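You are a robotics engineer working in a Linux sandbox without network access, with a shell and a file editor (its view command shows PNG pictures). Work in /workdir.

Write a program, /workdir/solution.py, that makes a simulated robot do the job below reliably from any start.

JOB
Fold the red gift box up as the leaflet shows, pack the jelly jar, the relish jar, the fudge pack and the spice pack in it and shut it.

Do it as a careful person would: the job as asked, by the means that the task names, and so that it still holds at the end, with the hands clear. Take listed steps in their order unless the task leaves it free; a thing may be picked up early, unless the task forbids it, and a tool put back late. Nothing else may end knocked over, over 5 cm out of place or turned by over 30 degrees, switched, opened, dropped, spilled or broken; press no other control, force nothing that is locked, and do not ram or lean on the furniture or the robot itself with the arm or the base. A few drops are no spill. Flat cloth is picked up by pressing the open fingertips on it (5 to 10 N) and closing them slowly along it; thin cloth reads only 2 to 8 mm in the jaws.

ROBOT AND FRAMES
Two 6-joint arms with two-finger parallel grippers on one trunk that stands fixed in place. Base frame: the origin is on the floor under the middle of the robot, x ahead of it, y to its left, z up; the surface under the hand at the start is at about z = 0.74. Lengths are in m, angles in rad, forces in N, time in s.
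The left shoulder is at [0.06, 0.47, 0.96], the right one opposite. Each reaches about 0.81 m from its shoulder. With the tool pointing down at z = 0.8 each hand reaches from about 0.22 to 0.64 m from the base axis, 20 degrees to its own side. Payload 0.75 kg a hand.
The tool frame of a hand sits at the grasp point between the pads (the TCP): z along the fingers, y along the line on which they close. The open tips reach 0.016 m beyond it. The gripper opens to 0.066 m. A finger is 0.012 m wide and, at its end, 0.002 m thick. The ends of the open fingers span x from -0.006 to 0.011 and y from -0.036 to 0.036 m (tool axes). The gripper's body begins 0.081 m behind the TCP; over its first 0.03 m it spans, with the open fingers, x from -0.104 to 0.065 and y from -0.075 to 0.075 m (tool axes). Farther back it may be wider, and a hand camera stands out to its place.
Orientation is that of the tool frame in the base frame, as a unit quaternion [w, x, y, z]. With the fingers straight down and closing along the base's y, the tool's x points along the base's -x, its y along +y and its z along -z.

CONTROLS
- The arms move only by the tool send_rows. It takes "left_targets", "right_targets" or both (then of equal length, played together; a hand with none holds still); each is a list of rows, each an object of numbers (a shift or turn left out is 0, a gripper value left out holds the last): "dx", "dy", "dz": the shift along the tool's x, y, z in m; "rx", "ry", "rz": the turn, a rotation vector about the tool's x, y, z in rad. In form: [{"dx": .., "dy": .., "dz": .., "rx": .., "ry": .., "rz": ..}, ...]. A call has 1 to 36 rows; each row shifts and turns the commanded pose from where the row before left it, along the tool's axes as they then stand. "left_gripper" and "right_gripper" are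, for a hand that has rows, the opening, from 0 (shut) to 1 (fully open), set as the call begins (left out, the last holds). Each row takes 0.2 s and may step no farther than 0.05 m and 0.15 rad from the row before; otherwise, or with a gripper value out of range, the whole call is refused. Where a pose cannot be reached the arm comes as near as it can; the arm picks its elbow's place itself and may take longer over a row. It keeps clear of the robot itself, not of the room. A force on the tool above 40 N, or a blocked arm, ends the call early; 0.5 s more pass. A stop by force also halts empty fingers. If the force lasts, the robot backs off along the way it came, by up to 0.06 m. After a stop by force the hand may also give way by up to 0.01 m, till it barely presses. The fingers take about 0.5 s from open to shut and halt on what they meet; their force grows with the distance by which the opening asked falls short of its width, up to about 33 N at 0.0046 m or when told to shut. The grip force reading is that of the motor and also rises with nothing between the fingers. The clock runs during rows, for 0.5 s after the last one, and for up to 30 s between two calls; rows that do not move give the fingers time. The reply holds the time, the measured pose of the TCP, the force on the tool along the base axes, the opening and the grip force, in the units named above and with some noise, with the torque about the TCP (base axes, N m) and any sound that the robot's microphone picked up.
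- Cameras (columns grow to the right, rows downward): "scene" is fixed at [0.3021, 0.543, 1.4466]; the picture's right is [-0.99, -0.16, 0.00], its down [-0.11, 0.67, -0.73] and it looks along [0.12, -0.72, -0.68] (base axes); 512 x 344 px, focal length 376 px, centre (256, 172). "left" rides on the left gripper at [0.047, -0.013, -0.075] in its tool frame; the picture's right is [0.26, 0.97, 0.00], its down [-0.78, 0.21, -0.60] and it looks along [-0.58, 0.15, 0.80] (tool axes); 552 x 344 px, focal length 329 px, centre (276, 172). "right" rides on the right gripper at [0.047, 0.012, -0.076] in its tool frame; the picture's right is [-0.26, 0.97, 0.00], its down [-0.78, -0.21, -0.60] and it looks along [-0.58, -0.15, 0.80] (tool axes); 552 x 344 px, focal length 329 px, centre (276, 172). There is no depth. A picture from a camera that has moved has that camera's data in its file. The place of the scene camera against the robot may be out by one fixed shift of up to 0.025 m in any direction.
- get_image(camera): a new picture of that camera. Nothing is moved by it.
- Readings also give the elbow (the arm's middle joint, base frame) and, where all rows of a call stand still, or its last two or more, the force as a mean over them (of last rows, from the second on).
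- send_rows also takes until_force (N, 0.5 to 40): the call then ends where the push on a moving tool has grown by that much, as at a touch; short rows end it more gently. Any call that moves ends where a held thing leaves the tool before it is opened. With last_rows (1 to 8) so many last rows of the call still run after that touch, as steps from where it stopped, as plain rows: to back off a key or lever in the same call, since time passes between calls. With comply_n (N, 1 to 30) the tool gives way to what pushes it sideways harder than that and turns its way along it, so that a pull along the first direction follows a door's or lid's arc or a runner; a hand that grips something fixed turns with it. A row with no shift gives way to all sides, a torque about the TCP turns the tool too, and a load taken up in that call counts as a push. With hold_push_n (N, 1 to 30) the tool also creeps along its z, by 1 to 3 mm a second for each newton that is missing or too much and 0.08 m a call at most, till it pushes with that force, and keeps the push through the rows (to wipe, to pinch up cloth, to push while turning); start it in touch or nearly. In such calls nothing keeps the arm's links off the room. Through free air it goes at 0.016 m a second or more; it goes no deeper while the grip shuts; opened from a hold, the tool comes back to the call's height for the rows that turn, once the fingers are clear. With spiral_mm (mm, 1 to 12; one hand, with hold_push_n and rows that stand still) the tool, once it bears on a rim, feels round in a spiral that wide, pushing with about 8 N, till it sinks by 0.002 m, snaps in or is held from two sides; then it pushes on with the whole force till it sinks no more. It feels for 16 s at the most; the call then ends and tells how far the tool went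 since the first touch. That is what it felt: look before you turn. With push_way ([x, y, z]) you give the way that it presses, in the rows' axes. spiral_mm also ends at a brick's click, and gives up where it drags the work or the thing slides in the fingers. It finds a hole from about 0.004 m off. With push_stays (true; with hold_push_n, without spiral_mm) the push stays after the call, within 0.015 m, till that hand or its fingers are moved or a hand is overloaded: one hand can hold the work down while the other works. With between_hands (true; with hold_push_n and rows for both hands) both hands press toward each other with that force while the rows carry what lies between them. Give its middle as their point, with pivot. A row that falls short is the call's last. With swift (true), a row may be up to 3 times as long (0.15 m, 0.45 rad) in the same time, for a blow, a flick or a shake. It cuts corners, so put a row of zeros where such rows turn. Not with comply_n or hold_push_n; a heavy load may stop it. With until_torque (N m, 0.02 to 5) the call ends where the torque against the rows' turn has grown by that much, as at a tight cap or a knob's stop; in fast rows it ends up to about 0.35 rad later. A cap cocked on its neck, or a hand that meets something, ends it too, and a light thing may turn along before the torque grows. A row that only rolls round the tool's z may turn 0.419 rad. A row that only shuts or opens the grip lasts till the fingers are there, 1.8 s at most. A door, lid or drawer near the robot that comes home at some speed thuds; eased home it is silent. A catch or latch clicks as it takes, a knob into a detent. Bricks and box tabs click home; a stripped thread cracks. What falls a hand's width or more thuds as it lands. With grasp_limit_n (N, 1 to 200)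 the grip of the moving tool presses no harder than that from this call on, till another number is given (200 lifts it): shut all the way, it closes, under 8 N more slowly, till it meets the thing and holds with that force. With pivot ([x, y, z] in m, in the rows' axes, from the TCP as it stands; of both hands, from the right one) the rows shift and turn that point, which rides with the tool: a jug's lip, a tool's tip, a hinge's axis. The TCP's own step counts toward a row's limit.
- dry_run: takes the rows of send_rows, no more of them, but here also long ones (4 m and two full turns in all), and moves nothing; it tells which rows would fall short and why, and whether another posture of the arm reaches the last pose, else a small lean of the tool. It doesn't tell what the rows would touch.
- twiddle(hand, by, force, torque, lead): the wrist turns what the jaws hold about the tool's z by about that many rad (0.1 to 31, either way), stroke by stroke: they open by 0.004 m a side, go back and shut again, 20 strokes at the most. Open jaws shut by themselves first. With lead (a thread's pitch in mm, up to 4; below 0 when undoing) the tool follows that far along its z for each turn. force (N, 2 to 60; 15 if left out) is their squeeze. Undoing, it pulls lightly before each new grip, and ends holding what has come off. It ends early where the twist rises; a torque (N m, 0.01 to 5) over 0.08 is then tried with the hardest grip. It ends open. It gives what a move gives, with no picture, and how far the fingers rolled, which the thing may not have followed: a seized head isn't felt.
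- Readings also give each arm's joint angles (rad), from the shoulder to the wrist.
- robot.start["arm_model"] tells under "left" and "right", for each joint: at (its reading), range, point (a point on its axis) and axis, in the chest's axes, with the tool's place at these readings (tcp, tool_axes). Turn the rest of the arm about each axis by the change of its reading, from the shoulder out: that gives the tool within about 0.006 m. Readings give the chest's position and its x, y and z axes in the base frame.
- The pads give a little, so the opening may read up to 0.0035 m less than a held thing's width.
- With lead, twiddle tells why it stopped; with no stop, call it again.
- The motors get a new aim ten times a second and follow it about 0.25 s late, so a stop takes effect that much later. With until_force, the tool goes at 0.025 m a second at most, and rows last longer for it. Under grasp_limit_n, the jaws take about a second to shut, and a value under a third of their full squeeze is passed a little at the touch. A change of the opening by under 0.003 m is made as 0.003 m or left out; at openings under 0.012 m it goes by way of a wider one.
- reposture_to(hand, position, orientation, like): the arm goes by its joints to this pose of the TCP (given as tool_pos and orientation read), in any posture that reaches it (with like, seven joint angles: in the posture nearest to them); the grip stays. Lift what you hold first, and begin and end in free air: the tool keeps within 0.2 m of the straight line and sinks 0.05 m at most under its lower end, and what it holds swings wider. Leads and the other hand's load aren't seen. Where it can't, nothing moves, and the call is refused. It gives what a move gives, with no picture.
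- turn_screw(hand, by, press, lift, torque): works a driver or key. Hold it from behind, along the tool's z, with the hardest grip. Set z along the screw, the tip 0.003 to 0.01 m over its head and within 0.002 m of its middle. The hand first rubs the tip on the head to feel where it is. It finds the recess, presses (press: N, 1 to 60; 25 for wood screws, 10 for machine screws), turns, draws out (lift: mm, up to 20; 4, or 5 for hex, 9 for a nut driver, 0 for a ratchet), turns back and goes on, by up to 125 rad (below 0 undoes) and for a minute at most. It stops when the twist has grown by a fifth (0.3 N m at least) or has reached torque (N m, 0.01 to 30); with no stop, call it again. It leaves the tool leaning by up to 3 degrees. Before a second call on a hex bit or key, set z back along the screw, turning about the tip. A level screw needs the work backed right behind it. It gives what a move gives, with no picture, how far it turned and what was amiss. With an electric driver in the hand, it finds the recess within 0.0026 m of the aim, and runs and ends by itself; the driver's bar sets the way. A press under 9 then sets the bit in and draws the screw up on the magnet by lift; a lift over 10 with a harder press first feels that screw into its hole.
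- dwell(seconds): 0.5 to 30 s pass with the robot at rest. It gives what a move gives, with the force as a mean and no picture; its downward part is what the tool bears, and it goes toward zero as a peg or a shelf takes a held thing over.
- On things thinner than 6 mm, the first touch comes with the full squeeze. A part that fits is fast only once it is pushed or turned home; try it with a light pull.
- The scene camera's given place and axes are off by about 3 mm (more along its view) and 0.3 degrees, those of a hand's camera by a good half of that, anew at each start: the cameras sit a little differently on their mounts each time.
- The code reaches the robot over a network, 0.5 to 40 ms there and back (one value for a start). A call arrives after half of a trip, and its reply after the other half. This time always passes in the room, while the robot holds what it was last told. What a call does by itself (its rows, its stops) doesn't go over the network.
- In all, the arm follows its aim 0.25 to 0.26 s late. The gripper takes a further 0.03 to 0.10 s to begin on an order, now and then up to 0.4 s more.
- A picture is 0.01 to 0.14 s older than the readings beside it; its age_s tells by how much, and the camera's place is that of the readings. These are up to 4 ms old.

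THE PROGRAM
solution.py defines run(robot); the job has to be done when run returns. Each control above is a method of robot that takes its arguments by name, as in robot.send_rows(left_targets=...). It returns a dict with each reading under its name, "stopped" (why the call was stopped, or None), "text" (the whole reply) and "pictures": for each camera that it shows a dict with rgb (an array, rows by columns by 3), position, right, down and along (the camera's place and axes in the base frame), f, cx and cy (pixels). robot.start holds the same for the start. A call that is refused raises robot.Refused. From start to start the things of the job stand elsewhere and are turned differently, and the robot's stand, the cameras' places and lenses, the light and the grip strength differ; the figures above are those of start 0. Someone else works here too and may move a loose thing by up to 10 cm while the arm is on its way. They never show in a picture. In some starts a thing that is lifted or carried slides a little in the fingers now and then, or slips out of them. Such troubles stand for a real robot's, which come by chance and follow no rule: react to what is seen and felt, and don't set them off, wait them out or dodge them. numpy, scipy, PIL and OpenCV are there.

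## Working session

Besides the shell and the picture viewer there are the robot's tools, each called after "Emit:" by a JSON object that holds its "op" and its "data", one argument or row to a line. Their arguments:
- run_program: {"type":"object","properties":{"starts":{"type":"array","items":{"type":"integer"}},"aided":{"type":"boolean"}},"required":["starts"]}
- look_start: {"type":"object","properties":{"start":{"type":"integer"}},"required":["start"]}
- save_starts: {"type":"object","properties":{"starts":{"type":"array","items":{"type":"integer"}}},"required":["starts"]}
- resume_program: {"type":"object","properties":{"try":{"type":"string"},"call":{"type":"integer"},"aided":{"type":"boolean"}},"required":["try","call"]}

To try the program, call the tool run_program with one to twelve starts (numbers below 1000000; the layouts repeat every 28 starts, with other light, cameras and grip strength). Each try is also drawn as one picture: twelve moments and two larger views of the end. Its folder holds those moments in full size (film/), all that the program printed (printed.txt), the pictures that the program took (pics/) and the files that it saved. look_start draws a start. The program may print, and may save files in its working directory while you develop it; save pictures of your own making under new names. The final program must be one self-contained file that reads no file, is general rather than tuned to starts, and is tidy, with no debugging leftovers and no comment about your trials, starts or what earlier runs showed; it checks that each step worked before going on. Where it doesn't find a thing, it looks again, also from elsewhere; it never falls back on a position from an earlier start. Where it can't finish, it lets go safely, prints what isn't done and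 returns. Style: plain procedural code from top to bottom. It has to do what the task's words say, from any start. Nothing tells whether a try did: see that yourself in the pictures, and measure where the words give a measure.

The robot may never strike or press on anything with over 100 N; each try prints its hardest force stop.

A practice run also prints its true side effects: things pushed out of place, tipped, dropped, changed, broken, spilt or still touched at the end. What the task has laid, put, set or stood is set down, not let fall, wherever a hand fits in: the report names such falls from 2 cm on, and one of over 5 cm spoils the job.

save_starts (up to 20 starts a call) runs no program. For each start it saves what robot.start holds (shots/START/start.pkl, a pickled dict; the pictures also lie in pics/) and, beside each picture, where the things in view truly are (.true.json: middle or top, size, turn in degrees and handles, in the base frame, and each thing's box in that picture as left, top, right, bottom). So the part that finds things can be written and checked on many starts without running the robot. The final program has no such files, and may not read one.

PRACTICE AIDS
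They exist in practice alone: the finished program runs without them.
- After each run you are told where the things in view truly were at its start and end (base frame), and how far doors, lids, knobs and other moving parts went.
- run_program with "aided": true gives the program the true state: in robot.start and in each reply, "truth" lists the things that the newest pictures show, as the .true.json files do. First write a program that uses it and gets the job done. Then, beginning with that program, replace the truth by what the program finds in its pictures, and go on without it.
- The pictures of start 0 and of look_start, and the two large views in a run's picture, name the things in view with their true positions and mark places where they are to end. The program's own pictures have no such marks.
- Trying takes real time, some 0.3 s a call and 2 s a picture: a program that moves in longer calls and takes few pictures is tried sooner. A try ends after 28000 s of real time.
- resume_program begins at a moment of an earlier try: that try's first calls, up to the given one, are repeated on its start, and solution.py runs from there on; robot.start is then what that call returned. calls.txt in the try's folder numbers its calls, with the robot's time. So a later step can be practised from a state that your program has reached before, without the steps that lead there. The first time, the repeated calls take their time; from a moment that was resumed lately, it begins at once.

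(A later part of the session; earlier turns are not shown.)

View /workdir/v/a.png

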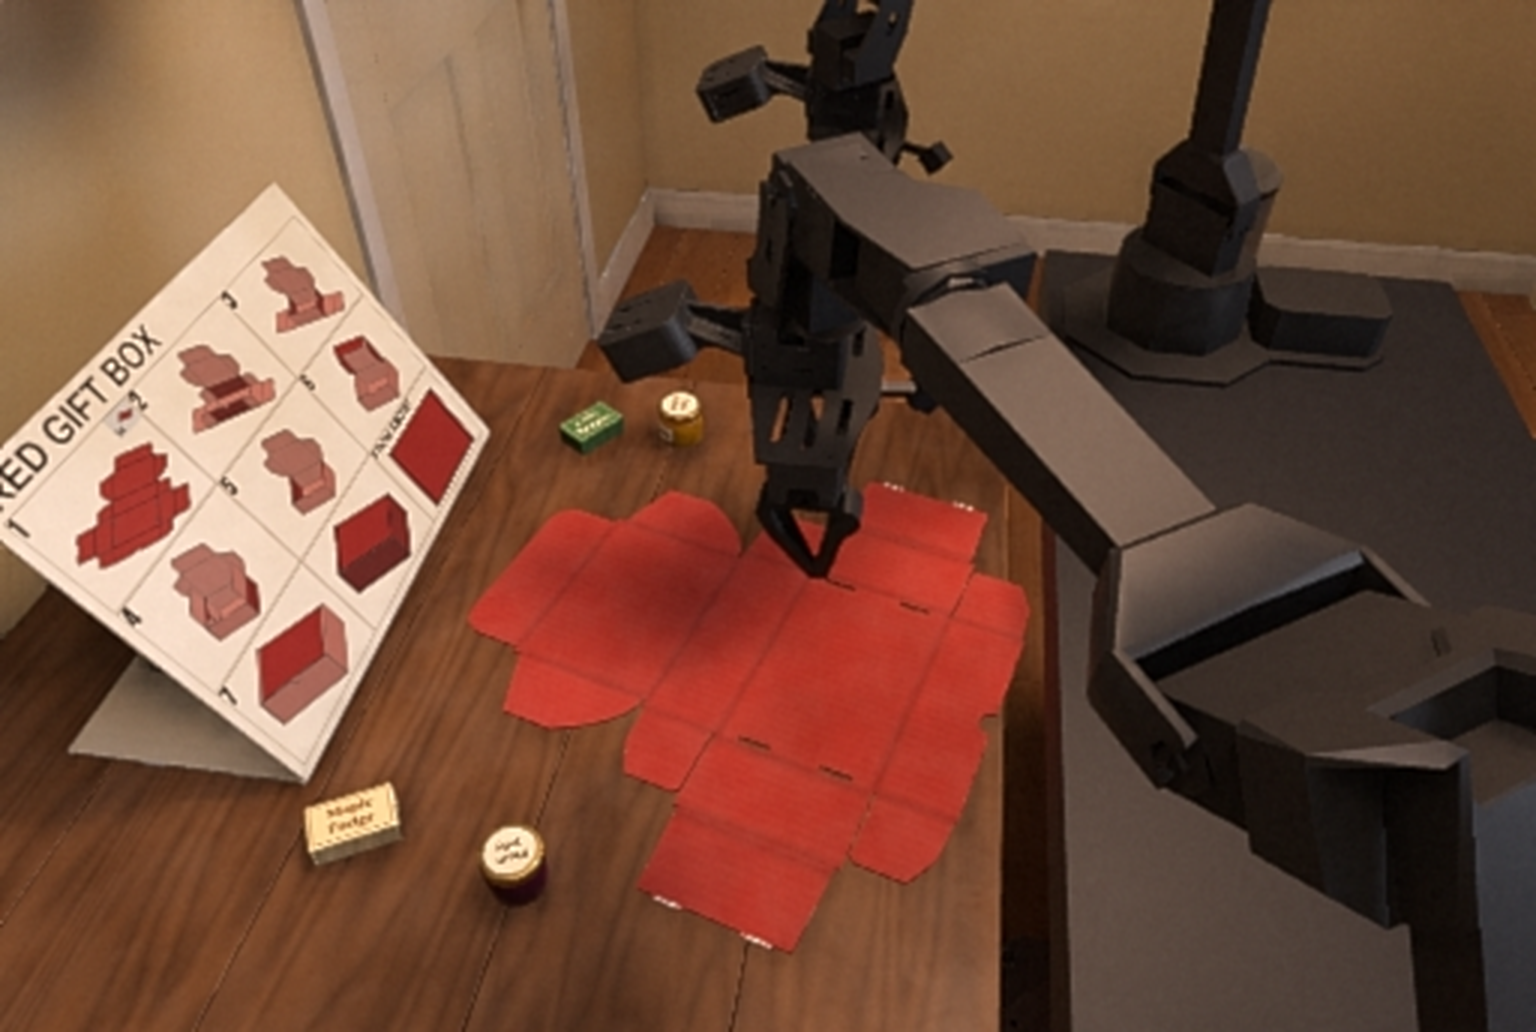

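View /workdir/v/m0.png

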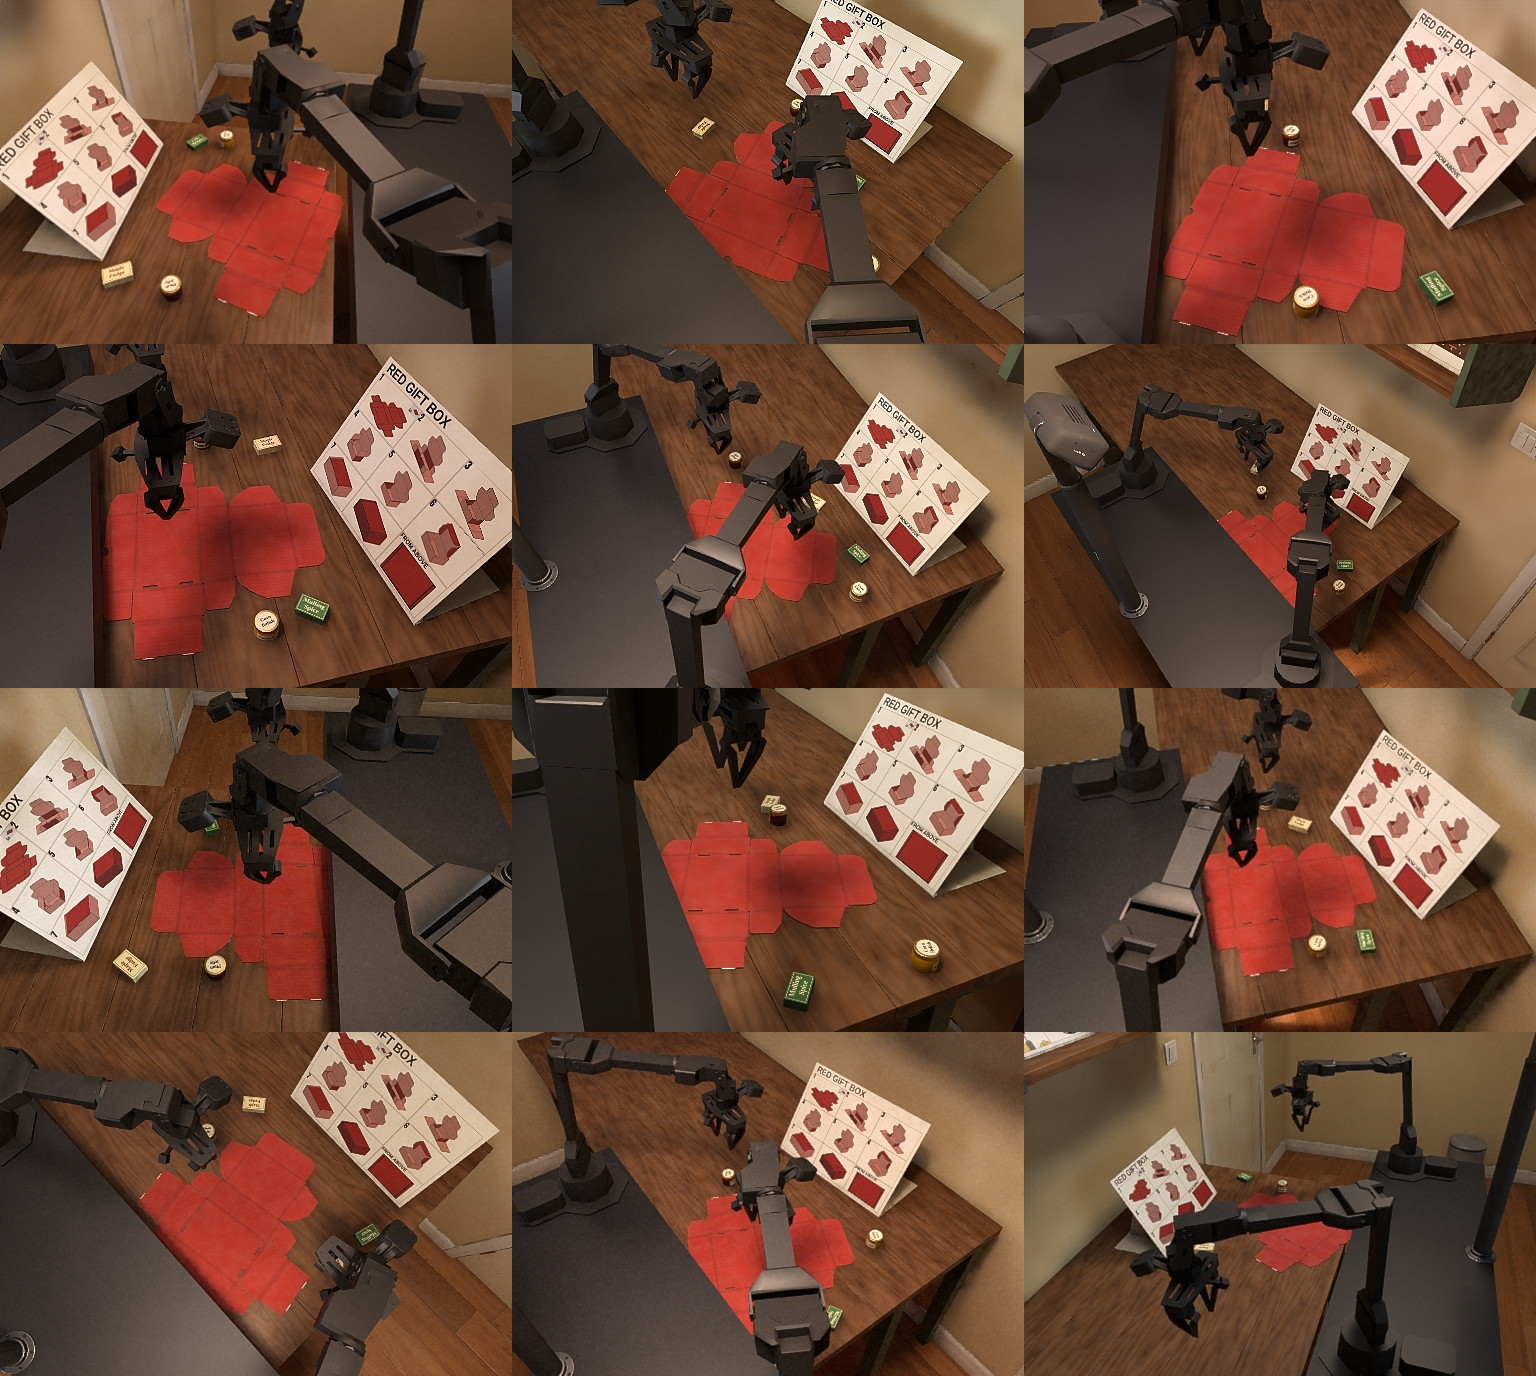

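View /workdir/v/m1.png

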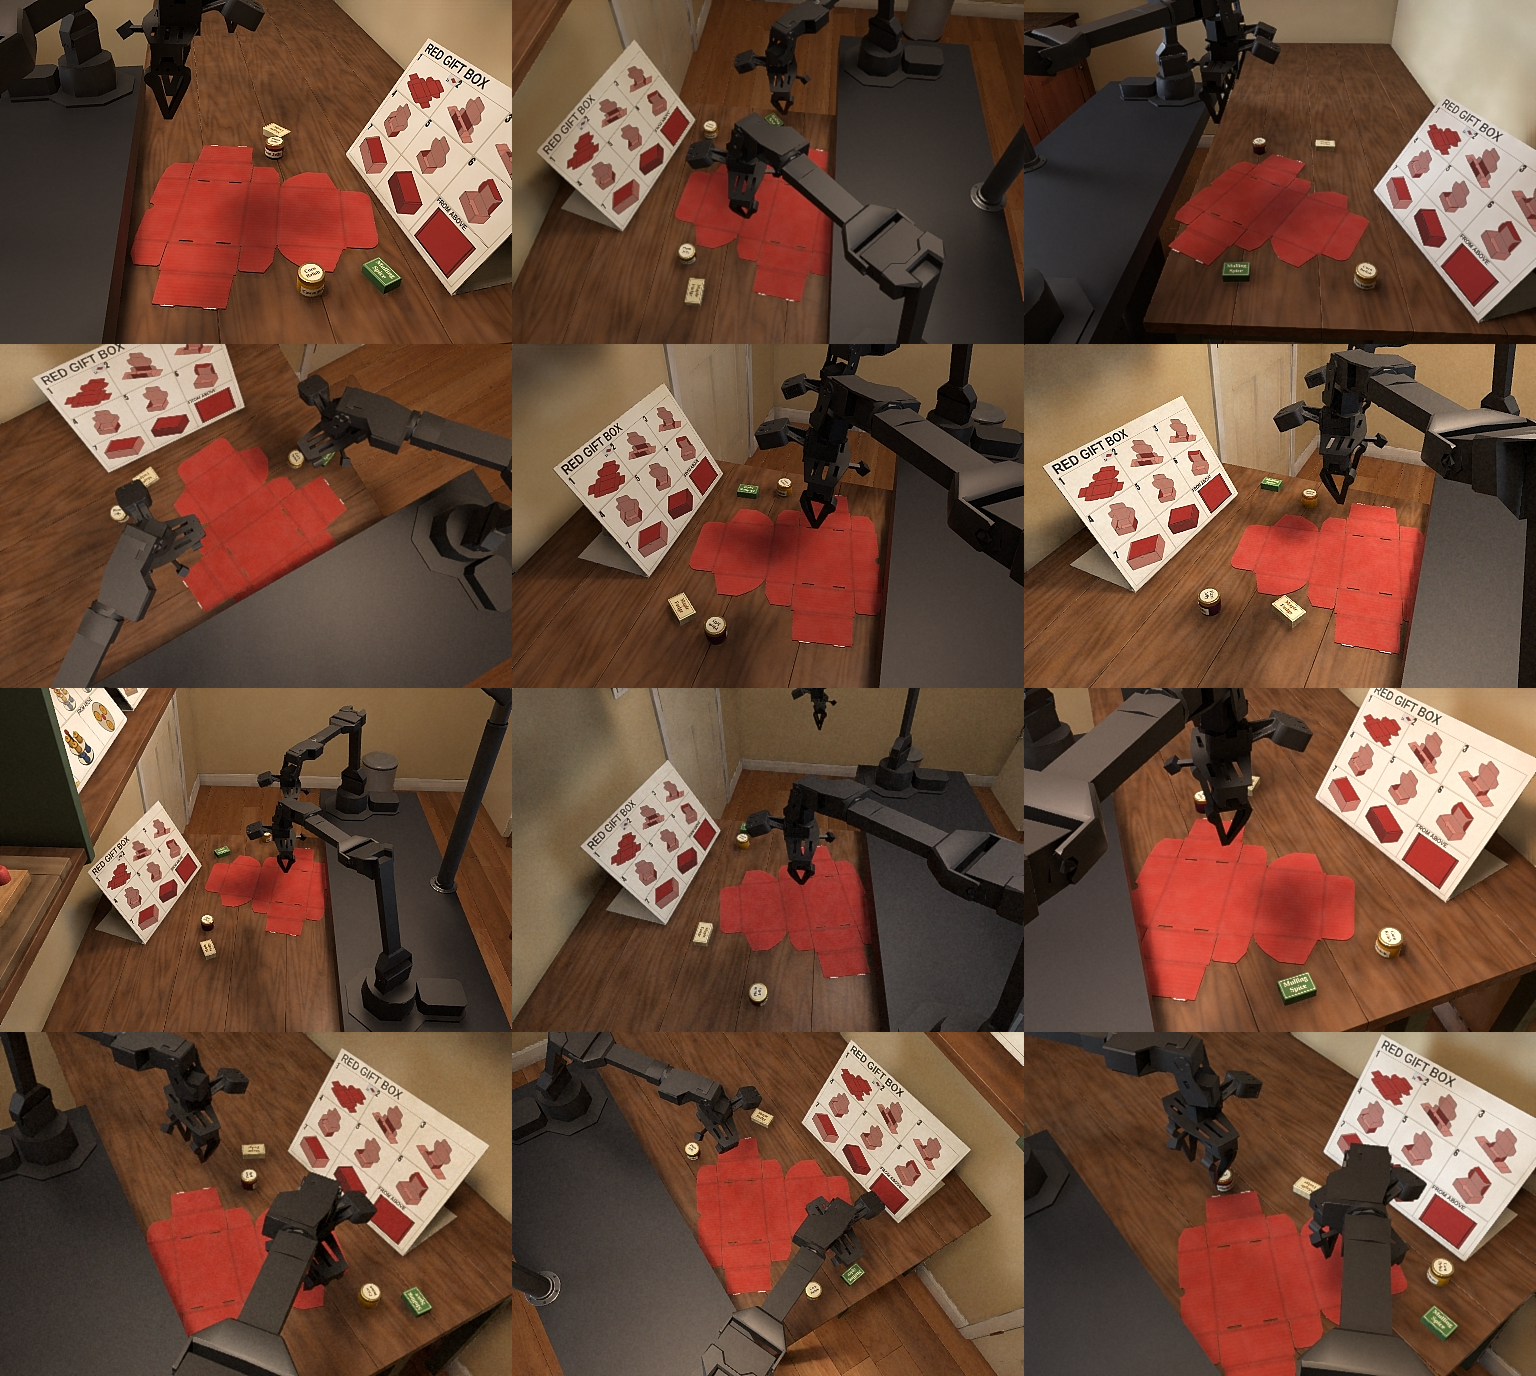

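```bash
cd /workdir; python3 -c "
import json, numpy as np, collections
acc=collections.defaultdict(list)
for i in range(28):
    th={}
    for c in ['scene','left','right']:
        for t in json.load(open(f'shots/{i}/pics/000_{c}.true.json'))['things']: th[t['name']]=t
    b=th['red gift box']; 
    if 'red gift box front wall' in th: ax=th['red gift box front wall']['axis']
    ya=np.radians(b['yaw']+90); R=np.array([[np.cos(ya),np.sin(ya),0],[-np.sin(ya),np.cos(ya),0],[0,0,1]])
    c=np.array(b['centre'])
    for n,t in th.items():
        if 'pivot' in t:
            acc[n].append(np.r_[R@(t['centre']-c),R@(t['pivot']-c),R@t['axis'],t['now'],t['shut_open'], R@(t['handles'][0]-c) if 'handles' in t else [0,0,0]])
        if 'top' in t: acc[n].append(np.r_[R@(t['top']-c),t['size']])
np.set_printoptions(precision=4,suppress=True,linewidth=200)
for n,v in acc.items(): print(n,len(v),np.mean(v,0)); 
print({n:np.std(v,0).max() for n,v in acc.items()})
"
python3 -c "
import pickle
for i in range(28):
    s=pickle.load(open(f'shots/{i}/start.pkl','rb'))
    p=s['pictures']
    print(i,s['left_tool_pos'],s['right_tool_pos'],p['scene']['position'],p['scene']['f'],p['left']['f'],p['right']['f'],s['chest position'], s['arm_model']['left']['point'][0])
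"
```

```text
red gift box inside 27 [0.004  0.0001 0.002  0.152  0.101 ]
red gift box left outer wall 27 [ 0.0001  0.131   0.      0.0001  0.0984  0.      1.0006 -0.0013  0.      0.     90.      0.      0.      0.      0.    ]
red gift box left wall top 26 [ 0.0001  0.167   0.      0.0003  0.1633  0.      1.0005 -0.0011  0.      0.     90.      0.      0.      0.      0.    ]
red gift box left front ear 15 [-0.0949  0.1239  0.     -0.0971  0.0952  0.      1.0003 -0.0018  0.      0.     90.      0.     -0.091   0.1472  0.    ]
red gift box left inner wall 21 [ 0.0002  0.2022  0.      0.0003  0.1701  0.      1.0004 -0.0025  0.      0.     90.      0.      0.0004  0.2264  0.    ]
red gift box right back ear 22 [ 0.095  -0.1236  0.      0.0971 -0.0949  0.     -1.0006  0.0014  0.      0.     90.      0.      0.0911 -0.1469  0.    ]
red gift box right wall top 22 [-0.0003 -0.1668  0.     -0.0001 -0.1632  0.     -1.0007  0.0011  0.      0.     90.      0.      0.      0.      0.    ]
red gift box right outer wall 23 [-0.0001 -0.1309  0.     -0.0001 -0.0982  0.     -1.0008  0.0008  0.      0.     90.      0.      0.      0.      0.    ]
red gift box left back ear 22 [ 0.0955  0.1235  0.      0.0974  0.0948  0.      1.0006 -0.002   0.      0.     90.      0.      0.0915  0.1468  0.    ]
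red gift box right inner wall 22 [-0.0002 -0.2021  0.     -0.0001 -0.1699  0.     -1.0007  0.0009  0.      0.     90.      0.     -0.0002 -0.2262  0.    ]
red gift box front wall 8 [-0.0962  0.0004  0.     -0.064   0.0002  0.      0.0021  1.0001  0.      0.     90.      0.      0.      0.      0.    ]
red gift box right front ear 10 [-0.0953 -0.1235  0.     -0.0973 -0.0946  0.     -1.0002  0.0014  0.      0.     90.      0.     -0.0913 -0.1466  0.    ]
red gift box back wall 22 [ 0.0967 -0.0001  0.      0.0641 -0.      0.     -0.0011 -1.0012  0.      0.     90.      0.      0.      0.      0.    ]
red gift box right lid wing 14 [ 0.1926 -0.1115  0.      0.1899 -0.0871  0.     -1.0014  0.0016  0.      0.     90.      0.      0.206  -0.1351  0.    ]
red gift box lid 9 [ 0.1916  0.      0.      0.129  -0.0001  0.     -0.0008 -1.0009  0.      0.     90.      0.      0.      0.      0.    ]
red gift box tuck flap 5 [ 0.2826 -0.0003  0.      0.2536 -0.0003  0.     -0.001  -1.0017  0.      0.     90.      0.      0.3037 -0.0006  0.    ]
red gift box left lid wing 10 [ 0.1928  0.1109  0.      0.1899  0.0867  0.      1.0005 -0.0019  0.      0.     90.      0.      0.2064  0.1346  0.    ]
{'red gift box inside': np.float64(0.00048042996800778725), 'red gift box left outer wall': np.float64(0.00609512464734943), 'red gift box left wall top': np.float64(0.006082773188848065), 'red gift box left front ear': np.float64(0.005246895150665881), 'red gift box left inner wall': np.float64(0.005516545582827968), 'red gift box right back ear': np.float64(0.006440026844777284), 'red gift box right wall top': np.float64(0.006268334401412649), 'red gift box right outer wall': np.float64(0.006207891884972379), 'red gift box left back ear': np.float64(0.0054983632045290266), 'red gift box right inner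 wall': np.float64(0.006329675522815306), 'red gift box front wall': np.float64(0.0061647135559542154), 'red gift box right front ear': np.float64(0.006019482743436051), 'red gift box back wall': np.float64(0.0056842859612543165), 'red gift box right lid wing': np.float64(0.007004704238974189), 'red gift box lid': np.float64(0.006424998663413699), 'red gift box tuck flap': np.float64(0.007789275929521656), 'red gift box left lid wing': np.float64(0.003885418068580099)}
0 [0.346, 0.0655, 1.0219] [0.3543, -0.2192, 1.036] [0.3021 0.543  1.4466] 376.2 328.6 328.6 [-0.0001, -0.0001, 0.9601] [0.06, 0.47, -0.0481]
1 [0.3051, 0.1785, 1.0754] [0.3295, -0.125, 1.0195] [ 0.0535 -0.3425  1.5809] 380.2 328.6 328.6 [-0.0, 0.0001, 0.9601] [0.06, 0.47, -0.0481]
2 [0.2854, 0.038, 1.0555] [0.3501, -0.2264, 1.0477] [ 0.3425 -0.743   1.4515] 456.7 328.6 328.6 [0.0001, -0.0002, 0.96] [0.06, 0.47, -0.0481]
3 [0.3313, 0.1209, 1.0156] [0.3262, -0.1336, 0.9868] [ 0.3465 -0.6291  1.5083] 472.6 328.6 328.6 [0.0, 0.0, 0.9599] [0.06, 0.47, -0.0481]
4 [0.2818, 0.0626, 1.0602] [0.3574, -0.2154, 1.0307] [ 0.079  -0.7588  1.8266] 472.6 328.6 328.6 [-0.0001, 0.0001, 0.9602] [0.06, 0.47, -0.048]
5 [0.3363, 0.1062, 1.0253] [0.3761, -0.1791, 0.9788] [-0.2743 -0.8145  2.1417] 472.6 328.6 328.6 [-0.0001, 0.0003, 0.96] [0.06, 0.47, -0.048]
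6 [0.3226, 0.1431, 1.0178] [0.3274, -0.1305, 1.0043] [0.2995 0.5484 1.5187] 402.5 328.6 328.6 [-0.0, -0.0, 0.96] [0.06, 0.47, -0.048]
7 [0.373, 0.1869, 0.9922] [0.2682, -0.106, 1.0635] [ 0.082  -0.6719  1.3113] 470.9 328.6 328.6 [0.0, 0.0001, 0.9601] [0.06, 0.47, -0.048]
8 [0.3962, 0.2928, 0.9748] [0.2761, -0.0833, 1.0696] [ 0.2043 -0.6994  1.7465] 472.6 328.6 328.6 [-0.0, -0.0002, 0.9601] [0.06, 0.47, -0.048]
9 [0.3513, 0.0284, 0.9986] [0.3935, -0.3647, 0.9902] [ 0.2528 -0.2663  1.7108] 385.4 328.6 328.6 [0.0, 0.0, 0.96] [0.06, 0.47, -0.0481]
10 [0.3898, 0.2535, 1.0036] [0.2767, -0.0819, 1.049] [-0.0808 -0.589   1.7894] 472.6 328.6 328.6 [-0.0001, 0.0001, 0.96] [0.06, 0.47, -0.0481]
11 [0.3619, 0.6723, 1.0602] [0.4221, -0.2852, 1.0496] [0.0234 1.2345 1.7099] 472.6 328.6 328.6 [0.0001, 0.0001, 0.9601] [0.06, 0.47, -0.048]
12 [0.3935, 0.2966, 1.0448] [0.2832, -0.0555, 1.0551] [ 0.3118 -0.62    1.3154] 460.5 328.6 328.6 [-0.0001, -0.0001, 0.9599] [0.06, 0.47, -0.0481]
13 [0.3636, 0.2052, 1.0371] [0.3289, -0.1264, 0.9876] [0.273  0.7073 1.8208] 472.6 328.6 328.6 [0.0, -0.0, 0.9598] [0.06, 0.47, -0.048]
14 [0.3201, 0.1495, 1.018] [0.3332, -0.1163, 1.0512] [ 0.4738 -0.8012  1.3523] 382.2 328.6 328.6 [0.0001, 0.0, 0.9601] [0.06, 0.47, -0.048]
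15 [0.3317, 0.1198, 1.0303] [0.3603, -0.2559, 0.9848] [ 0.2106 -0.0044  1.7255] 370.5 328.6 328.6 [-0.0002, 0.0, 0.96] [0.06, 0.47, -0.0481]
16 [0.3229, 0.1432, 1.0176] [0.3356, -0.1069, 0.9945] [0.2702 0.6341 1.4274] 396.6 328.6 328.6 [-0.0001, 0.0003, 0.9599] [0.06, 0.47, -0.048]
17 [0.3395, 0.0946, 1.0059] [0.379, -0.1723, 0.9864] [0.2231 0.6888 1.3582] 402.5 328.6 328.6 [0.0001, 0.0001, 0.96] [0.06, 0.47, -0.048]
18 [0.3366, 0.1054, 0.9992] [0.3173, -0.1545, 1.0236] [0.3538 1.2226 1.8997] 472.6 328.6 328.6 [-0.0001, -0.0001, 0.9602] [0.06, 0.47, -0.048]
19 [0.3775, 0.1777, 0.9951] [0.3546, -0.6787, 0.9672] [0.3848 0.6583 1.4853] 317.0 328.6 328.6 [-0.0, 0.0001, 0.96] [0.06, 0.47, -0.0481]
20 [0.3716, 0.1893, 1.0141] [0.3255, -0.1358, 1.0412] [ 0.2267 -0.6267  1.4132] 472.6 328.6 328.6 [-0.0001, -0.0001, 0.96] [0.06, 0.47, -0.0481]
21 [0.3261, 0.1351, 1.0148] [0.3806, -0.1697, 0.9653] [ 0.1454 -0.4821  1.6089] 448.0 328.6 328.6 [-0.0001, -0.0, 0.96] [0.06, 0.47, -0.048]
22 [0.3455, 0.0649, 0.9766] [0.4167, -0.3038, 0.9994] [ 0.1559 -0.5004  1.9932] 472.6 328.6 328.6 [0.0001, 0.0001, 0.9598] [0.06, 0.47, -0.048]
23 [0.3298, 0.1264, 0.9991] [0.3906, -0.1439, 0.9684] [ 0.0833 -0.402   1.5442] 472.6 328.6 328.6 [0.0, -0.0, 0.9599] [0.06, 0.47, -0.048]
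24 [0.3558, 0.2193, 1.0715] [0.3257, -0.1354, 1.0145] [0.0938 0.974  1.6222] 472.6 328.6 328.6 [0.0001, 0.0001, 0.9598] [0.06, 0.47, -0.0481]
25 [0.3398, 0.0923, 1.0137] [0.3041, -0.18, 1.066] [ 0.2094 -0.71    1.4244] 455.4 328.6 328.6 [-0.0, -0.0, 0.9602] [0.06, 0.47, -0.048]
26 [0.3201, 0.1492, 1.0119] [0.3804, -0.1702, 0.9738] [ 0.3248 -0.7526  1.3303] 431.1 328.6 328.6 [-0.0001, 0.0, 0.9599] [0.06, 0.47, -0.048]
27 [0.2743, 0.0893, 1.0615] [0.3841, -0.1602, 0.9794] [ 0.3201 -0.6807  1.394 ] 470.0 328.6 328.6 [0.0002, -0.0001, 0.9601] [0.06, 0.47, -0.048]
```

```bash
mkdir -p /workdir/dev && cd /workdir/dev && cat > kin.py <<'EOF'
import numpy as np
from scipy.spatial.transform import Rotation as Rot
np.set_printoptions(precision=4, suppress=True, linewidth=200)

def quat_R(q):
    return Rot.from_quat([q[1], q[2], q[3], q[0]]).as_matrix()
def rv(v):
    return Rot.from_rotvec(np.asarray(v, float)).as_matrix()
def logR(R):
    return Rot.from_matrix(R).as_rotvec()
def unit(v):
    v = np.asarray(v, float)
    return v / np.linalg.norm(v)
def frame(z, y):
    z = unit(z); y = np.asarray(y, float); y = unit(y - z * (y @ z))
    return np.column_stack([np.cross(y, z), y, z])
def fk(m, q):
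    R = np.eye(3); t = np.zeros(3); pts = []; axs = []
    for i in range(7):
        a = np.array(m['axis'][i], float); p = np.array(m['point'][i], float)
        pts.append(R @ p + t); axs.append(R @ a)
        if np.linalg.norm(a) < .5: continue
        Ri = rv(unit(a) * (q[i] - m['at'][i]))
        t = R @ (p - Ri @ p) + t; R = R @ Ri
    o = np.array([0, 0, .96])
    return R @ m['tcp'] + t + o, R @ np.array(m['tool_axes']).T, np.array(pts) + o, np.array(axs)
EOF
cat > ../solution.py <<'EOF'
EOF
cat kin.py > ../solution.py; cat >> ../solution.py <<'EOF'

def pose(r, h):
    return np.array(r[h + '_tool_pos']), quat_R(r[h + '_orientation'])
def rows_to(p0, R0, p1, R1, step=0.04, turn=0.12):
    w = logR(R0.T @ R1)
    n = int(max(1, np.ceil(np.linalg.norm(p1 - p0) / step), np.ceil(np.linalg.norm(w) / turn)))
    rows = []; R = R0
    for i in range(n):
        d = R.T @ (p1 - p0) / n
        rows.append(dict(dx=d[0], dy=d[1], dz=d[2], rx=w[0] / n, ry=w[1] / n, rz=w[2] / n))
        R = R @ rv(w / n)
    return rows
def run(robot):
    r = robot.start
    cmd = {h: pose(r, h) for h in ('left', 'right')}
    def go(h, p, R, **k):
        p = np.array(p, float)
        rows = rows_to(*cmd[h], p, R) + [{}]
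        rows[-1] = dict(dx=0)
        r = robot.send_rows(**{h + '_targets': rows}, **k)
        cmd[h] = (p, R)
        pm, Rm = pose(r, h)
        print(h, 'cmd', p, 'err', pm - p, np.degrees(logR(Rm @ R.T)), r['stopped'], r['clock'], r[h + '_wrist_force'], list(r['pictures']))
        return r
    r = robot.send_rows(left_targets=[dict(dx=0)] * 3)
    print(r['text']); print(r.keys())
    D = frame([0, 0, -1], [0, 1, 0])
    go('left', [0.3, 0.3, 1.05], D)
    go('left', [0.3, 0.3, 1.05], D)
    go('left', [0.3, 0.3, 1.05], D)
    go('left', [0.3, 0.3, 0.95], D)
    go('left', [0.3, 0.3, 1.05], D)
    go('left', [0.3, 0.4, 1.05], D)
    go('left', [0.3, 0.3, 1.05], D)
    go('right', [0.3, -0.3, 1.05], D)
    r = robot.get_image(camera='scene'); print(r['text'], r.keys())
    for p, a in [([0.5, -0.12, 1.05], 0.3), ([0.55, -0.12, 1.02], 0.3), ([0.55, -0.04, 1.02], 0.3), ([0.58, -0.12, 0.93], 0.3),([0.58, -0.02, 0.93], 0.3)]:
        r = go('right', p, rv([0, -a, 0]) @ D)
        print(r['text'])
        robot.get_image(camera='right')
    go('right', [0.45, -0.12, 1.05], D)
    go('right', [0.25, -0.08, 1.1], rv([0, 0.4, 0]) @ D)
    robot.get_image(camera='right')
    robot.get_image(camera='scene')
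    go('right', [0.3, -0.3, 1.05], D)
EOF
```

```text
(no output)
```

Emit:
{"op": "run_program", "data": {
  "starts": [0],
  "aided": true
}}

```text
start 0: the program ran to its end; ended at 24 s after 25 calls; force stops 0; side effects: none; picture: runs/003_start0/film.png
truly, at the start (base frame, m): red gift box middle [0.337, -0.051, 0.741], turned -105.0 degrees; jelly jar middle [0.534, 0.168, 0.76], turned 33.0 degrees; red gift box inside top [0.341, -0.052, 0.743], turned -105.0 degrees; relish jar middle [0.53, -0.334, 0.76], turned 94.0 degrees; fudge pack middle [0.661, 0.149, 0.75], turned -149.0 degrees; spice pack middle [0.619, -0.318, 0.75], turned 56.0 degrees; red gift box left outer wall middle [0.37, 0.076, 0.741], turned to 0.0 degrees (shut 90.0, open 0.0); red gift box left wall top middle [0.379, 0.11, 0.741], turned to 0.0 degrees (shut 90.0, open 0.0); red gift box left front ear middle [0.276, 0.093, 0.741], turned to -0.0 degrees (shut 90.0, open 0.0); red gift box left inner wall middle [0.388, 0.145, 0.741], turned to 0.0 degrees (shut 90.0, open 0.0); red gift box right back ear middle [0.397, -0.195, 0.741], turned to 0.0 degrees (shut 90.0, open 0.0); red gift box right wall top middle [0.294, -0.212, 0.741], turned to 0.0 degrees (shut 90.0, open 0.0); red gift box right outer wall middle [0.304, -0.178, 0.741], turned to 0.0 degrees (shut 90.0, open 0.0); red gift box left back ear middle [0.46, 0.045, 0.741], turned to 0.0 degrees (shut 90.0, open 0.0); red gift box right inner wall middle [0.285, -0.246, 0.741], turned to 0.0 degrees (shut 90.0, open 0.0); red gift box front wall middle [0.244, -0.026, 0.741], turned to 0.0 degrees (shut 90.0, open 0.0)
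truly, at the end (base frame, m): red gift box middle [0.337, -0.051, 0.741], turned -105.0 degrees; jelly jar middle [0.534, 0.168, 0.76], turned 33.0 degrees; relish jar middle [0.53, -0.334, 0.76], turned 94.0 degrees; fudge pack middle [0.661, 0.149, 0.75], turned -149.0 degrees; spice pack middle [0.619, -0.318, 0.75], turned 56.0 degrees; red gift box right inner wall middle [0.285, -0.246, 0.741], turned to 0.0 degrees (shut 90.0, open 0.0); red gift box left inner wall middle [0.388, 0.145, 0.741], turned to 0.0 degrees (shut 90.0, open 0.0); red gift box left wall top middle [0.379, 0.11, 0.741], turned to 0.0 degrees (shut 90.0, open 0.0); red gift box left front ear middle [0.276, 0.093, 0.741], turned to -0.0 degrees (shut 90.0, open 0.0); red gift box right outer wall middle [0.304, -0.178, 0.741], turned to 0.0 degrees (shut 90.0, open 0.0); red gift box right back ear middle [0.397, -0.195, 0.741], turned to 0.0 degrees (shut 90.0, open 0.0); red gift box left outer wall middle [0.37, 0.076, 0.741], turned to 0.0 degrees (shut 90.0, open 0.0); red gift box right lid wing middle [0.495, -0.207, 0.741], turned to 0.0 degrees (shut 90.0, open 0.0); red gift box left back ear middle [0.46, 0.045, 0.741], turned to 0.0 degrees (shut 90.0, open 0.0)
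truly, parts that move: red gift box left outer wall turns from 90 (shut) to 0 (open) degrees: 0 at the start, 0 to 0 on the way, 0 at the end; red gift box left wall top turns from 90 (shut) to 0 (open) degrees: 0 at the start, 0 to 0 on the way, 0 at the end; red gift box left front ear turns from 90 (shut) to 0 (open) degrees: -0 at the start, -0 to -0 on the way, -0 at the end; red gift box left inner wall turns from 90 (shut) to 0 (open) degrees: 0 at the start, 0 to 0 on the way, 0 at the end; red gift box right back ear turns from 90 (shut) to 0 (open) degrees: 0 at the start, 0 to 0 on the way, 0 at the end; red gift box right wall top turns from 90 (shut) to 0 (open) degrees: 0 at the start, 0 to 0 on the way, 0 at the end; red gift box right outer wall turns from 90 (shut) to 0 (open) degrees: 0 at the start, 0 to 0 on the way, 0 at the end; red gift box left back ear turns from 90 (shut) to 0 (open) degrees: 0 at the start, 0 to 0 on the way, 0 at the end
0.038 m and 0.0 rad)
right joints allow a turn about the tool's z of: [2.443, -3.665]
chest position: [-0.0001, -0.0001, 0.9601]
chest axes: [[1.0, 0.0, 0.0], [0.0, 1.0, 0.0], [0.0, 0.0, 1.0]]
right cmd [ 0.58 -0.12  0.93] err [-0.0087 -0.0781 -0.0089] [-0.6628  1.0906 -0.2161] None 17.1 [21.4, 12.7, 0.9] []
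clock: 17.1
left_tool_pos: [0.2978, 0.3022, 1.0509]
left_orientation: [-0.003, 0.0, 1.0, -0.004]
left_wrist_force: [-5.5, 3.6, -2.5]
left_moment: [-0.01, 0.11, -0.01]
left_finger_gap: 0.066
left_grasp_force: 0.1
left_joint angles: [0.607, -0.223, 0.0, 1.845, 0.01, 1.52, 0.607]
left_elbow: [0.053, 0.4748, 1.2661]
right_tool_pos: [0.5713, -0.1981, 0.9211]
right_orientation: [0.14, 0.001, 0.99, -0.006]
right_wrist_force: [21.4, 12.7, 0.9]
right_moment: [-0.18, 0.12, -0.03]
right_finger_gap: 0.066
right_grasp_force: 0.0
right_joint angles: [0.543, 0.681, 0.0, 1.031, -0.166, 1.197, 0.586]
right_elbow: [0.262, -0.3491, 1.155]
right joints allow a turn about the tool's z of: [2.443, -3.491]
chest position: [-0.0001, -0.0001, 0.9601]
chest axes: [[1.0, 0.0, 0.0], [0.0, 1.0, 0.0], [0.0, 0.0, 1.0]]
right cmd [ 0.58 -0.02  0.93] err [-0.0106 -0.0822  0.0007] [-0.2438  0.507   0.0791] None 18.3 [-8.1, -6.9, 0.0] []
clock: 18.3
left_tool_pos: [0.2979, 0.3021, 1.051]
left_orientation: [-0.003, 0.0, 1.0, -0.004]
left_wrist_force: [-4.2, 4.3, -2.1]
left_moment: [0.0, 0.14, -0.01]
left_finger_gap: 0.066
left_grasp_force: 0.0
left_joint angles: [0.609, -0.223, 0.0, 1.845, 0.01, 1.52, 0.607]
left_elbow: [0.053, 0.4748, 1.2661]
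right_tool_pos: [0.5694, -0.1022, 0.9307]
right_orientation: [0.145, -0.001, 0.989, -0.002]
right_wrist_force: [-8.1, -6.9, 0.0]
right_moment: [0.17, -0.07, 0.05]
right_finger_gap: 0.066
right_grasp_force: 0.1
right_joint angles: [0.684, 1.066, 0.0, 0.272, -0.185, 1.578, 0.658]
right_elbow: [0.2861, -0.2858, 1.0531]
right hand out of reach, approached as far as the arm can: row 3 (row 3: the arm is stretched; short by 0.006 m and 0.0 rad)
right joints allow a turn about the tool's z of: [2.269, -3.665]
chest position: [-0.0001, -0.0001, 0.9601]
chest axes: [[1.0, 0.0, 0.0], [0.0, 1.0, 0.0], [0.0, 0.0, 1.0]]
right cmd [ 0.45 -0.12  1.05] err [-0.0111 -0.0835 -0.0029] [-0.3438  0.3438  0.1146] None 20.2 [11.7, 7.5, 2.4] []
right cmd [ 0.25 -0.08  1.1 ] err [-0.0146 -0.081   0.0005] [-0.3141 -0.4333  0.1806] None 22.2 [9.8, 11.8, 5.1] []
right cmd [ 0.3  -0.3   1.05] err [-0.0146 -0.0841  0.003 ] [ 0.4584  0.2292 -0.1146] None 24.1 [8.7, 3.3, 5.4] []
```

```bash
cd /workdir/runs/003_start0; ls . pics film; head -c 5000 printed.txt; cat calls.txt | cut -c1-200 | head -8; grep -h "cmd\|reach" printed.txt
```

```text
.:
calls.txt
film
film.png
pics
printed.txt
solution.py

film:
00_0s.png
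01_5s.png
02_5s.png
03_10s.png
04_12s.png
05_12s.png
06_17s.png
07_17s.png
08_22s.png
09_22s.png
10_22s.png
11_24s.png

pics:
000_left.json
000_left.png
000_right.json
000_right.png
000_scene.json
000_scene.png
012_scene.json
012_scene.png
014_right.json
014_right.png
016_right.json
016_right.png
018_right.json
018_right.png
021_right.json
021_right.png
023_right.json
023_right.png
027_right.json
027_right.png
028_scene.json
028_scene.png
clock: 1.1
left_tool_pos: [0.3459, 0.0655, 1.0219]
left_orientation: [-0.005, 0.002, 1.0, 0.006]
left_wrist_force: [-2.8, 3.4, -2.8]
left_mean force: [-1.73, 3.01, -1.97]
left_moment: [-0.23, -0.15, -0.02]
left_finger_gap: 0.066
left_grasp_force: 0.0
left_joint angles: [0.955, 0.518, 0.0, 0.951, 0.002, 1.689, 0.951]
left_elbow: [0.1759, 0.306, 1.1912]
right_tool_pos: [0.3543, -0.2193, 1.036]
right_orientation: [-0.006, -0.001, 1.0, -0.003]
right_wrist_force: [1.8, 1.4, 2.8]
right_mean force: [1.59, 1.68, 1.66]
right_moment: [-0.11, 0.19, 0.02]
right_finger_gap: 0.066
right_grasp_force: 0.0
right_joint angles: [0.703, 0.103, 0.0, 1.524, 0.003, 1.529, 0.702]
right_elbow: [0.129, -0.4122, 1.2519]
left joints allow a turn about the tool's z of: [4.014, -2.094]
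chest position: [-0.0001, -0.0001, 0.9601]
chest axes: [[1.0, 0.0, 0.0], [0.0, 1.0, 0.0], [0.0, 0.0, 1.0]]
dict_keys(['stopped', 'text', 'clock', 'left_tool_pos', 'left_orientation', 'left_wrist_force', 'left_mean force', 'left_moment', 'left_finger_gap', 'left_grasp_force', 'left_joint angles', 'left_elbow', 'right_tool_pos', 'right_orientation', 'right_wrist_force', 'right_mean force', 'right_moment', 'right_finger_gap', 'right_grasp_force', 'right_joint angles', 'right_elbow', "left joints allow a turn about the tool's z of", 'chest position', 'chest axes', 'truth', 'pictures'])
left cmd [0.3  0.3  1.05] err [ 0.0014 -0.0021 -0.001 ] [-0.3438  0.1146  0.1146] None 3.3 [8.5, -6.4, 2.7] []
left cmd [0.3  0.3  1.05] err [ 0.0009 -0.0017 -0.0013] [-0.3438  0.2292  0.1146] None 4.2 [8.5, -6.2, 2.5] []
left cmd [0.3  0.3  1.05] err [ 0.0008 -0.0017 -0.0013] [-0.3438  0.2292  0.1146] None 5.1 [8.6, -5.6, 2.4] []
left cmd [0.3  0.3  0.95] err [-0.0001 -0.0012  0.0046] [-0.6875 -0.3438  0.    ] None 6.4 [0.2, -0.8, 5.0] []
left cmd [0.3  0.3  1.05] err [-0.0036  0.0005 -0.0062] [0.2292 0.8021 0.1146] None 7.7 [0.9, -1.0, -6.6] []
left cmd [0.3  0.4  1.05] err [ 0.0021 -0.0008 -0.0012] [-0.573   0.1146  0.    ] None 9.1 [8.8, -4.3, 3.3] []
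left cmd [0.3  0.3  1.05] err [-0.003   0.0027  0.0001] [-0.4584  0.4584  0.1146] None 10.4 [-8.2, 5.0, -4.6] []
right cmd [ 0.3  -0.3   1.05] err [ 0.0005  0.0016 -0.0017] [ 0.      0.2292 -0.2292] None 11.7 [8.8, 6.6, 3.7] []
taken dict_keys(['stopped', 'text', 'taken', 'truth', 'pictures'])
right cmd [ 0.5  -0.12  1.05] err [-0.0012  0.0007 -0.001 ] [-0.0791  0.1669 -0.2437] None 13.8 [-17.3, -17.0, -10.0] []
clock: 13.8
left_tool_pos: [0.2974, 0.3022, 1.0506]
left_orientation: [-0.003, 0.0, 1.0, -0.004]
left_wrist_force: [-4.7, 4.7, -2.9]
left_moment: [0.02, 0.15, -0.05]
left_finger_gap: 0.066
left_grasp_force: 0.0
left_joint angles: [0.607, -0.225, 0.0, 1.847, 0.01, 1.52, 0.607]
left_elbow: [0.053, 0.4748, 1.2661]
right_tool_pos: [0.4988, -0.1193, 1.049]
right_orientation: [0.148, 0.002, 0.989, -0.001]
right_wrist_force: [-17.3, -17.0, -10.0]
right_moment: [0.23, -0.12, 0.07]
right_finger_gap: 0.066
right_grasp_force: 0.0
right_joint angles: [0.745, 0.644, 0.0, 0.672, -0.202, 1.607, 0.719]
right_elbow: [0.227, -0.3161, 1.1641]
right joints allow a turn about the tool's z of: [2.269, -3.665]
chest position: [-0.0001, -0.0001, 0.9601]
chest axes: [[1.0, 0.0, 0.0], [0.0, 1.0, 0.0], [0.0, 0.0, 1.0]]
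right cmd [ 0.55 -0.12  1.02] err [-0.0079 -0.0018  0.0037] [-0.4018  0.0536 -0.4083] None 14.8 [-4.4, -4.4, 0.2] []
clock: 14.8
left_tool_pos: [0.2976, 0.3024, 1.0506]
left_orientation: [-0.003, 0.0, 1.0, -0.004]
left_wrist_force: [-5.8, 4.9, -3.0]
left_moment: [0.02, 0.12, 0.0]
left_finger_gap: 0.066
left_grasp_force: 0.0
left_joint angles: [0.607, -0.225, 0.0, 1.847, 0.01, 1.52, 0.607]
left_elbow: [0.053, 0.4748, 1.2661]
right_tool_pos: [0.5421, -0.1218, 1.0237]
right_orientation: [0.149, 0.003, 0.989, -0.004]
right_wrist_force: [-4.4, -4.4, 0.2]
right_moment: [-0.04, -0.14, -0.05]
right_finger_gap: 0.066
right_grasp_force: 0.1
right_joint angles: [0.691, 0.918, 0.0, 0.243, -0.197, 1.752, 0.637]
right_elbow: [0.2719, -0.2948, 1.0951]
right hand out of reach, approached as far as the arm can: row 2 (row 2: the arm is stretched; short by 0.01 m and 0.0 rad)
right joints allow a turn about the tool's z of: [2.443, -3.665]
chest position: [-0.0001, -0.0001, 0.9601]
chest axes: [[1.0, 0.0, 0.0], [0.0, 1.0, 0.0], [0.0, 0.0, 1.0]]
right cmd [ 0.55 -0.04  1.02] err [-0.008  -0.0792  0.0044] [-0.2096 -0.1903 -0.1476] None 15.5 [0.9, -0.5, 1.4] []
clock: 15.5
left_tool_pos: [0.2976, 0.3024, 1.0507]
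left_orientation: [-0.003, 0.0, 1.0, -0.004]
left_wrist_force: [-4.7, 4.7, -2.8]
left_moment: [0.01, 0.11, -0.01]
left_finger_gap: 0.066
left_grasp_force: 0.1
left_joint angles: [0.607, -0.225, 0.0, 1.847, 0.01, 1.52, 0.607]
left_elbow: [0.053, 0.4748, 1.2661]
right_tool_pos: [0.542, -0.1192, 1.0244]
right_orientation: [0.151, 0.001, 0.988, -0.002]
right_wrist_force: [0.9, -0.5, 1.4]
right_moment: [-0.19, 0.15, -0.05]
right_finger_gap: 0.066
right_grasp_force: 0.0
right_joint angles: [0.695, 0.935, 0.0, 0.206, -0.199, 1.763, 0.635]
right_elbow1 1.1 s send_rows
2 3.3 s send_rows
3 4.2 s send_rows
4 5.1 s send_rows
5 6.4 s send_rows
6 7.7 s send_rows
7 9.1 s send_rows
8 10.4 s send_rows
left cmd [0.3  0.3  1.05] err [ 0.0014 -0.0021 -0.001 ] [-0.3438  0.1146  0.1146] None 3.3 [8.5, -6.4, 2.7] []
left cmd [0.3  0.3  1.05] err [ 0.0009 -0.0017 -0.0013] [-0.3438  0.2292  0.1146] None 4.2 [8.5, -6.2, 2.5] []
left cmd [0.3  0.3  1.05] err [ 0.0008 -0.0017 -0.0013] [-0.3438  0.2292  0.1146] None 5.1 [8.6, -5.6, 2.4] []
left cmd [0.3  0.3  0.95] err [-0.0001 -0.0012  0.0046] [-0.6875 -0.3438  0.    ] None 6.4 [0.2, -0.8, 5.0] []
left cmd [0.3  0.3  1.05] err [-0.0036  0.0005 -0.0062] [0.2292 0.8021 0.1146] None 7.7 [0.9, -1.0, -6.6] []
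left cmd [0.3  0.4  1.05] err [ 0.0021 -0.0008 -0.0012] [-0.573   0.1146  0.    ] None 9.1 [8.8, -4.3, 3.3] []
left cmd [0.3  0.3  1.05] err [-0.003   0.0027  0.0001] [-0.4584  0.4584  0.1146] None 10.4 [-8.2, 5.0, -4.6] []
right cmd [ 0.3  -0.3   1.05] err [ 0.0005  0.0016 -0.0017] [ 0.      0.2292 -0.2292] None 11.7 [8.8, 6.6, 3.7] []
right cmd [ 0.5  -0.12  1.05] err [-0.0012  0.0007 -0.001 ] [-0.0791  0.1669 -0.2437] None 13.8 [-17.3, -17.0, -10.0] []
right cmd [ 0.55 -0.12  1.02] err [-0.0079 -0.0018  0.0037] [-0.4018  0.0536 -0.4083] None 14.8 [-4.4, -4.4, 0.2] []
right hand out of reach, approached as far as the arm can: row 2 (row 2: the arm is stretched; short by 0.01 m and 0.0 rad)
right cmd [ 0.55 -0.04  1.02] err [-0.008  -0.0792  0.0044] [-0.2096 -0.1903 -0.1476] None 15.5 [0.9, -0.5, 1.4] []
right hand out of reach, approached as far as the arm can: row 1 (row 1: the arm is stretched; short by 0.038 m and 0.0 rad)
right cmd [ 0.58 -0.12  0.93] err [-0.0087 -0.0781 -0.0089] [-0.6628  1.0906 -0.2161] None 17.1 [21.4, 12.7, 0.9] []
right cmd [ 0.58 -0.02  0.93] err [-0.0106 -0.0822  0.0007] [-0.2438  0.507   0.0791] None 18.3 [-8.1, -6.9, 0.0] []
right hand out of reach, approached as far as the arm can: row 3 (row 3: the arm is stretched; short by 0.006 m and 0.0 rad)
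right cmd [ 0.45 -0.12  1.05] err [-0.0111 -0.0835 -0.0029] [-0.3438  0.3438  0.1146] None 20.2 [11.7, 7.5, 2.4] []
right cmd [ 0.25 -0.08  1.1 ] err [-0.0146 -0.081   0.0005] [-0.3141 -0.4333  0.1806] None 22.2 [9.8, 11.8, 5.1] []
right cmd [ 0.3  -0.3   1.05] err [-0.0146 -0.0841  0.003 ] [ 0.4584  0.2292 -0.1146] None 24.1 [8.7, 3.3, 5.4] []
```

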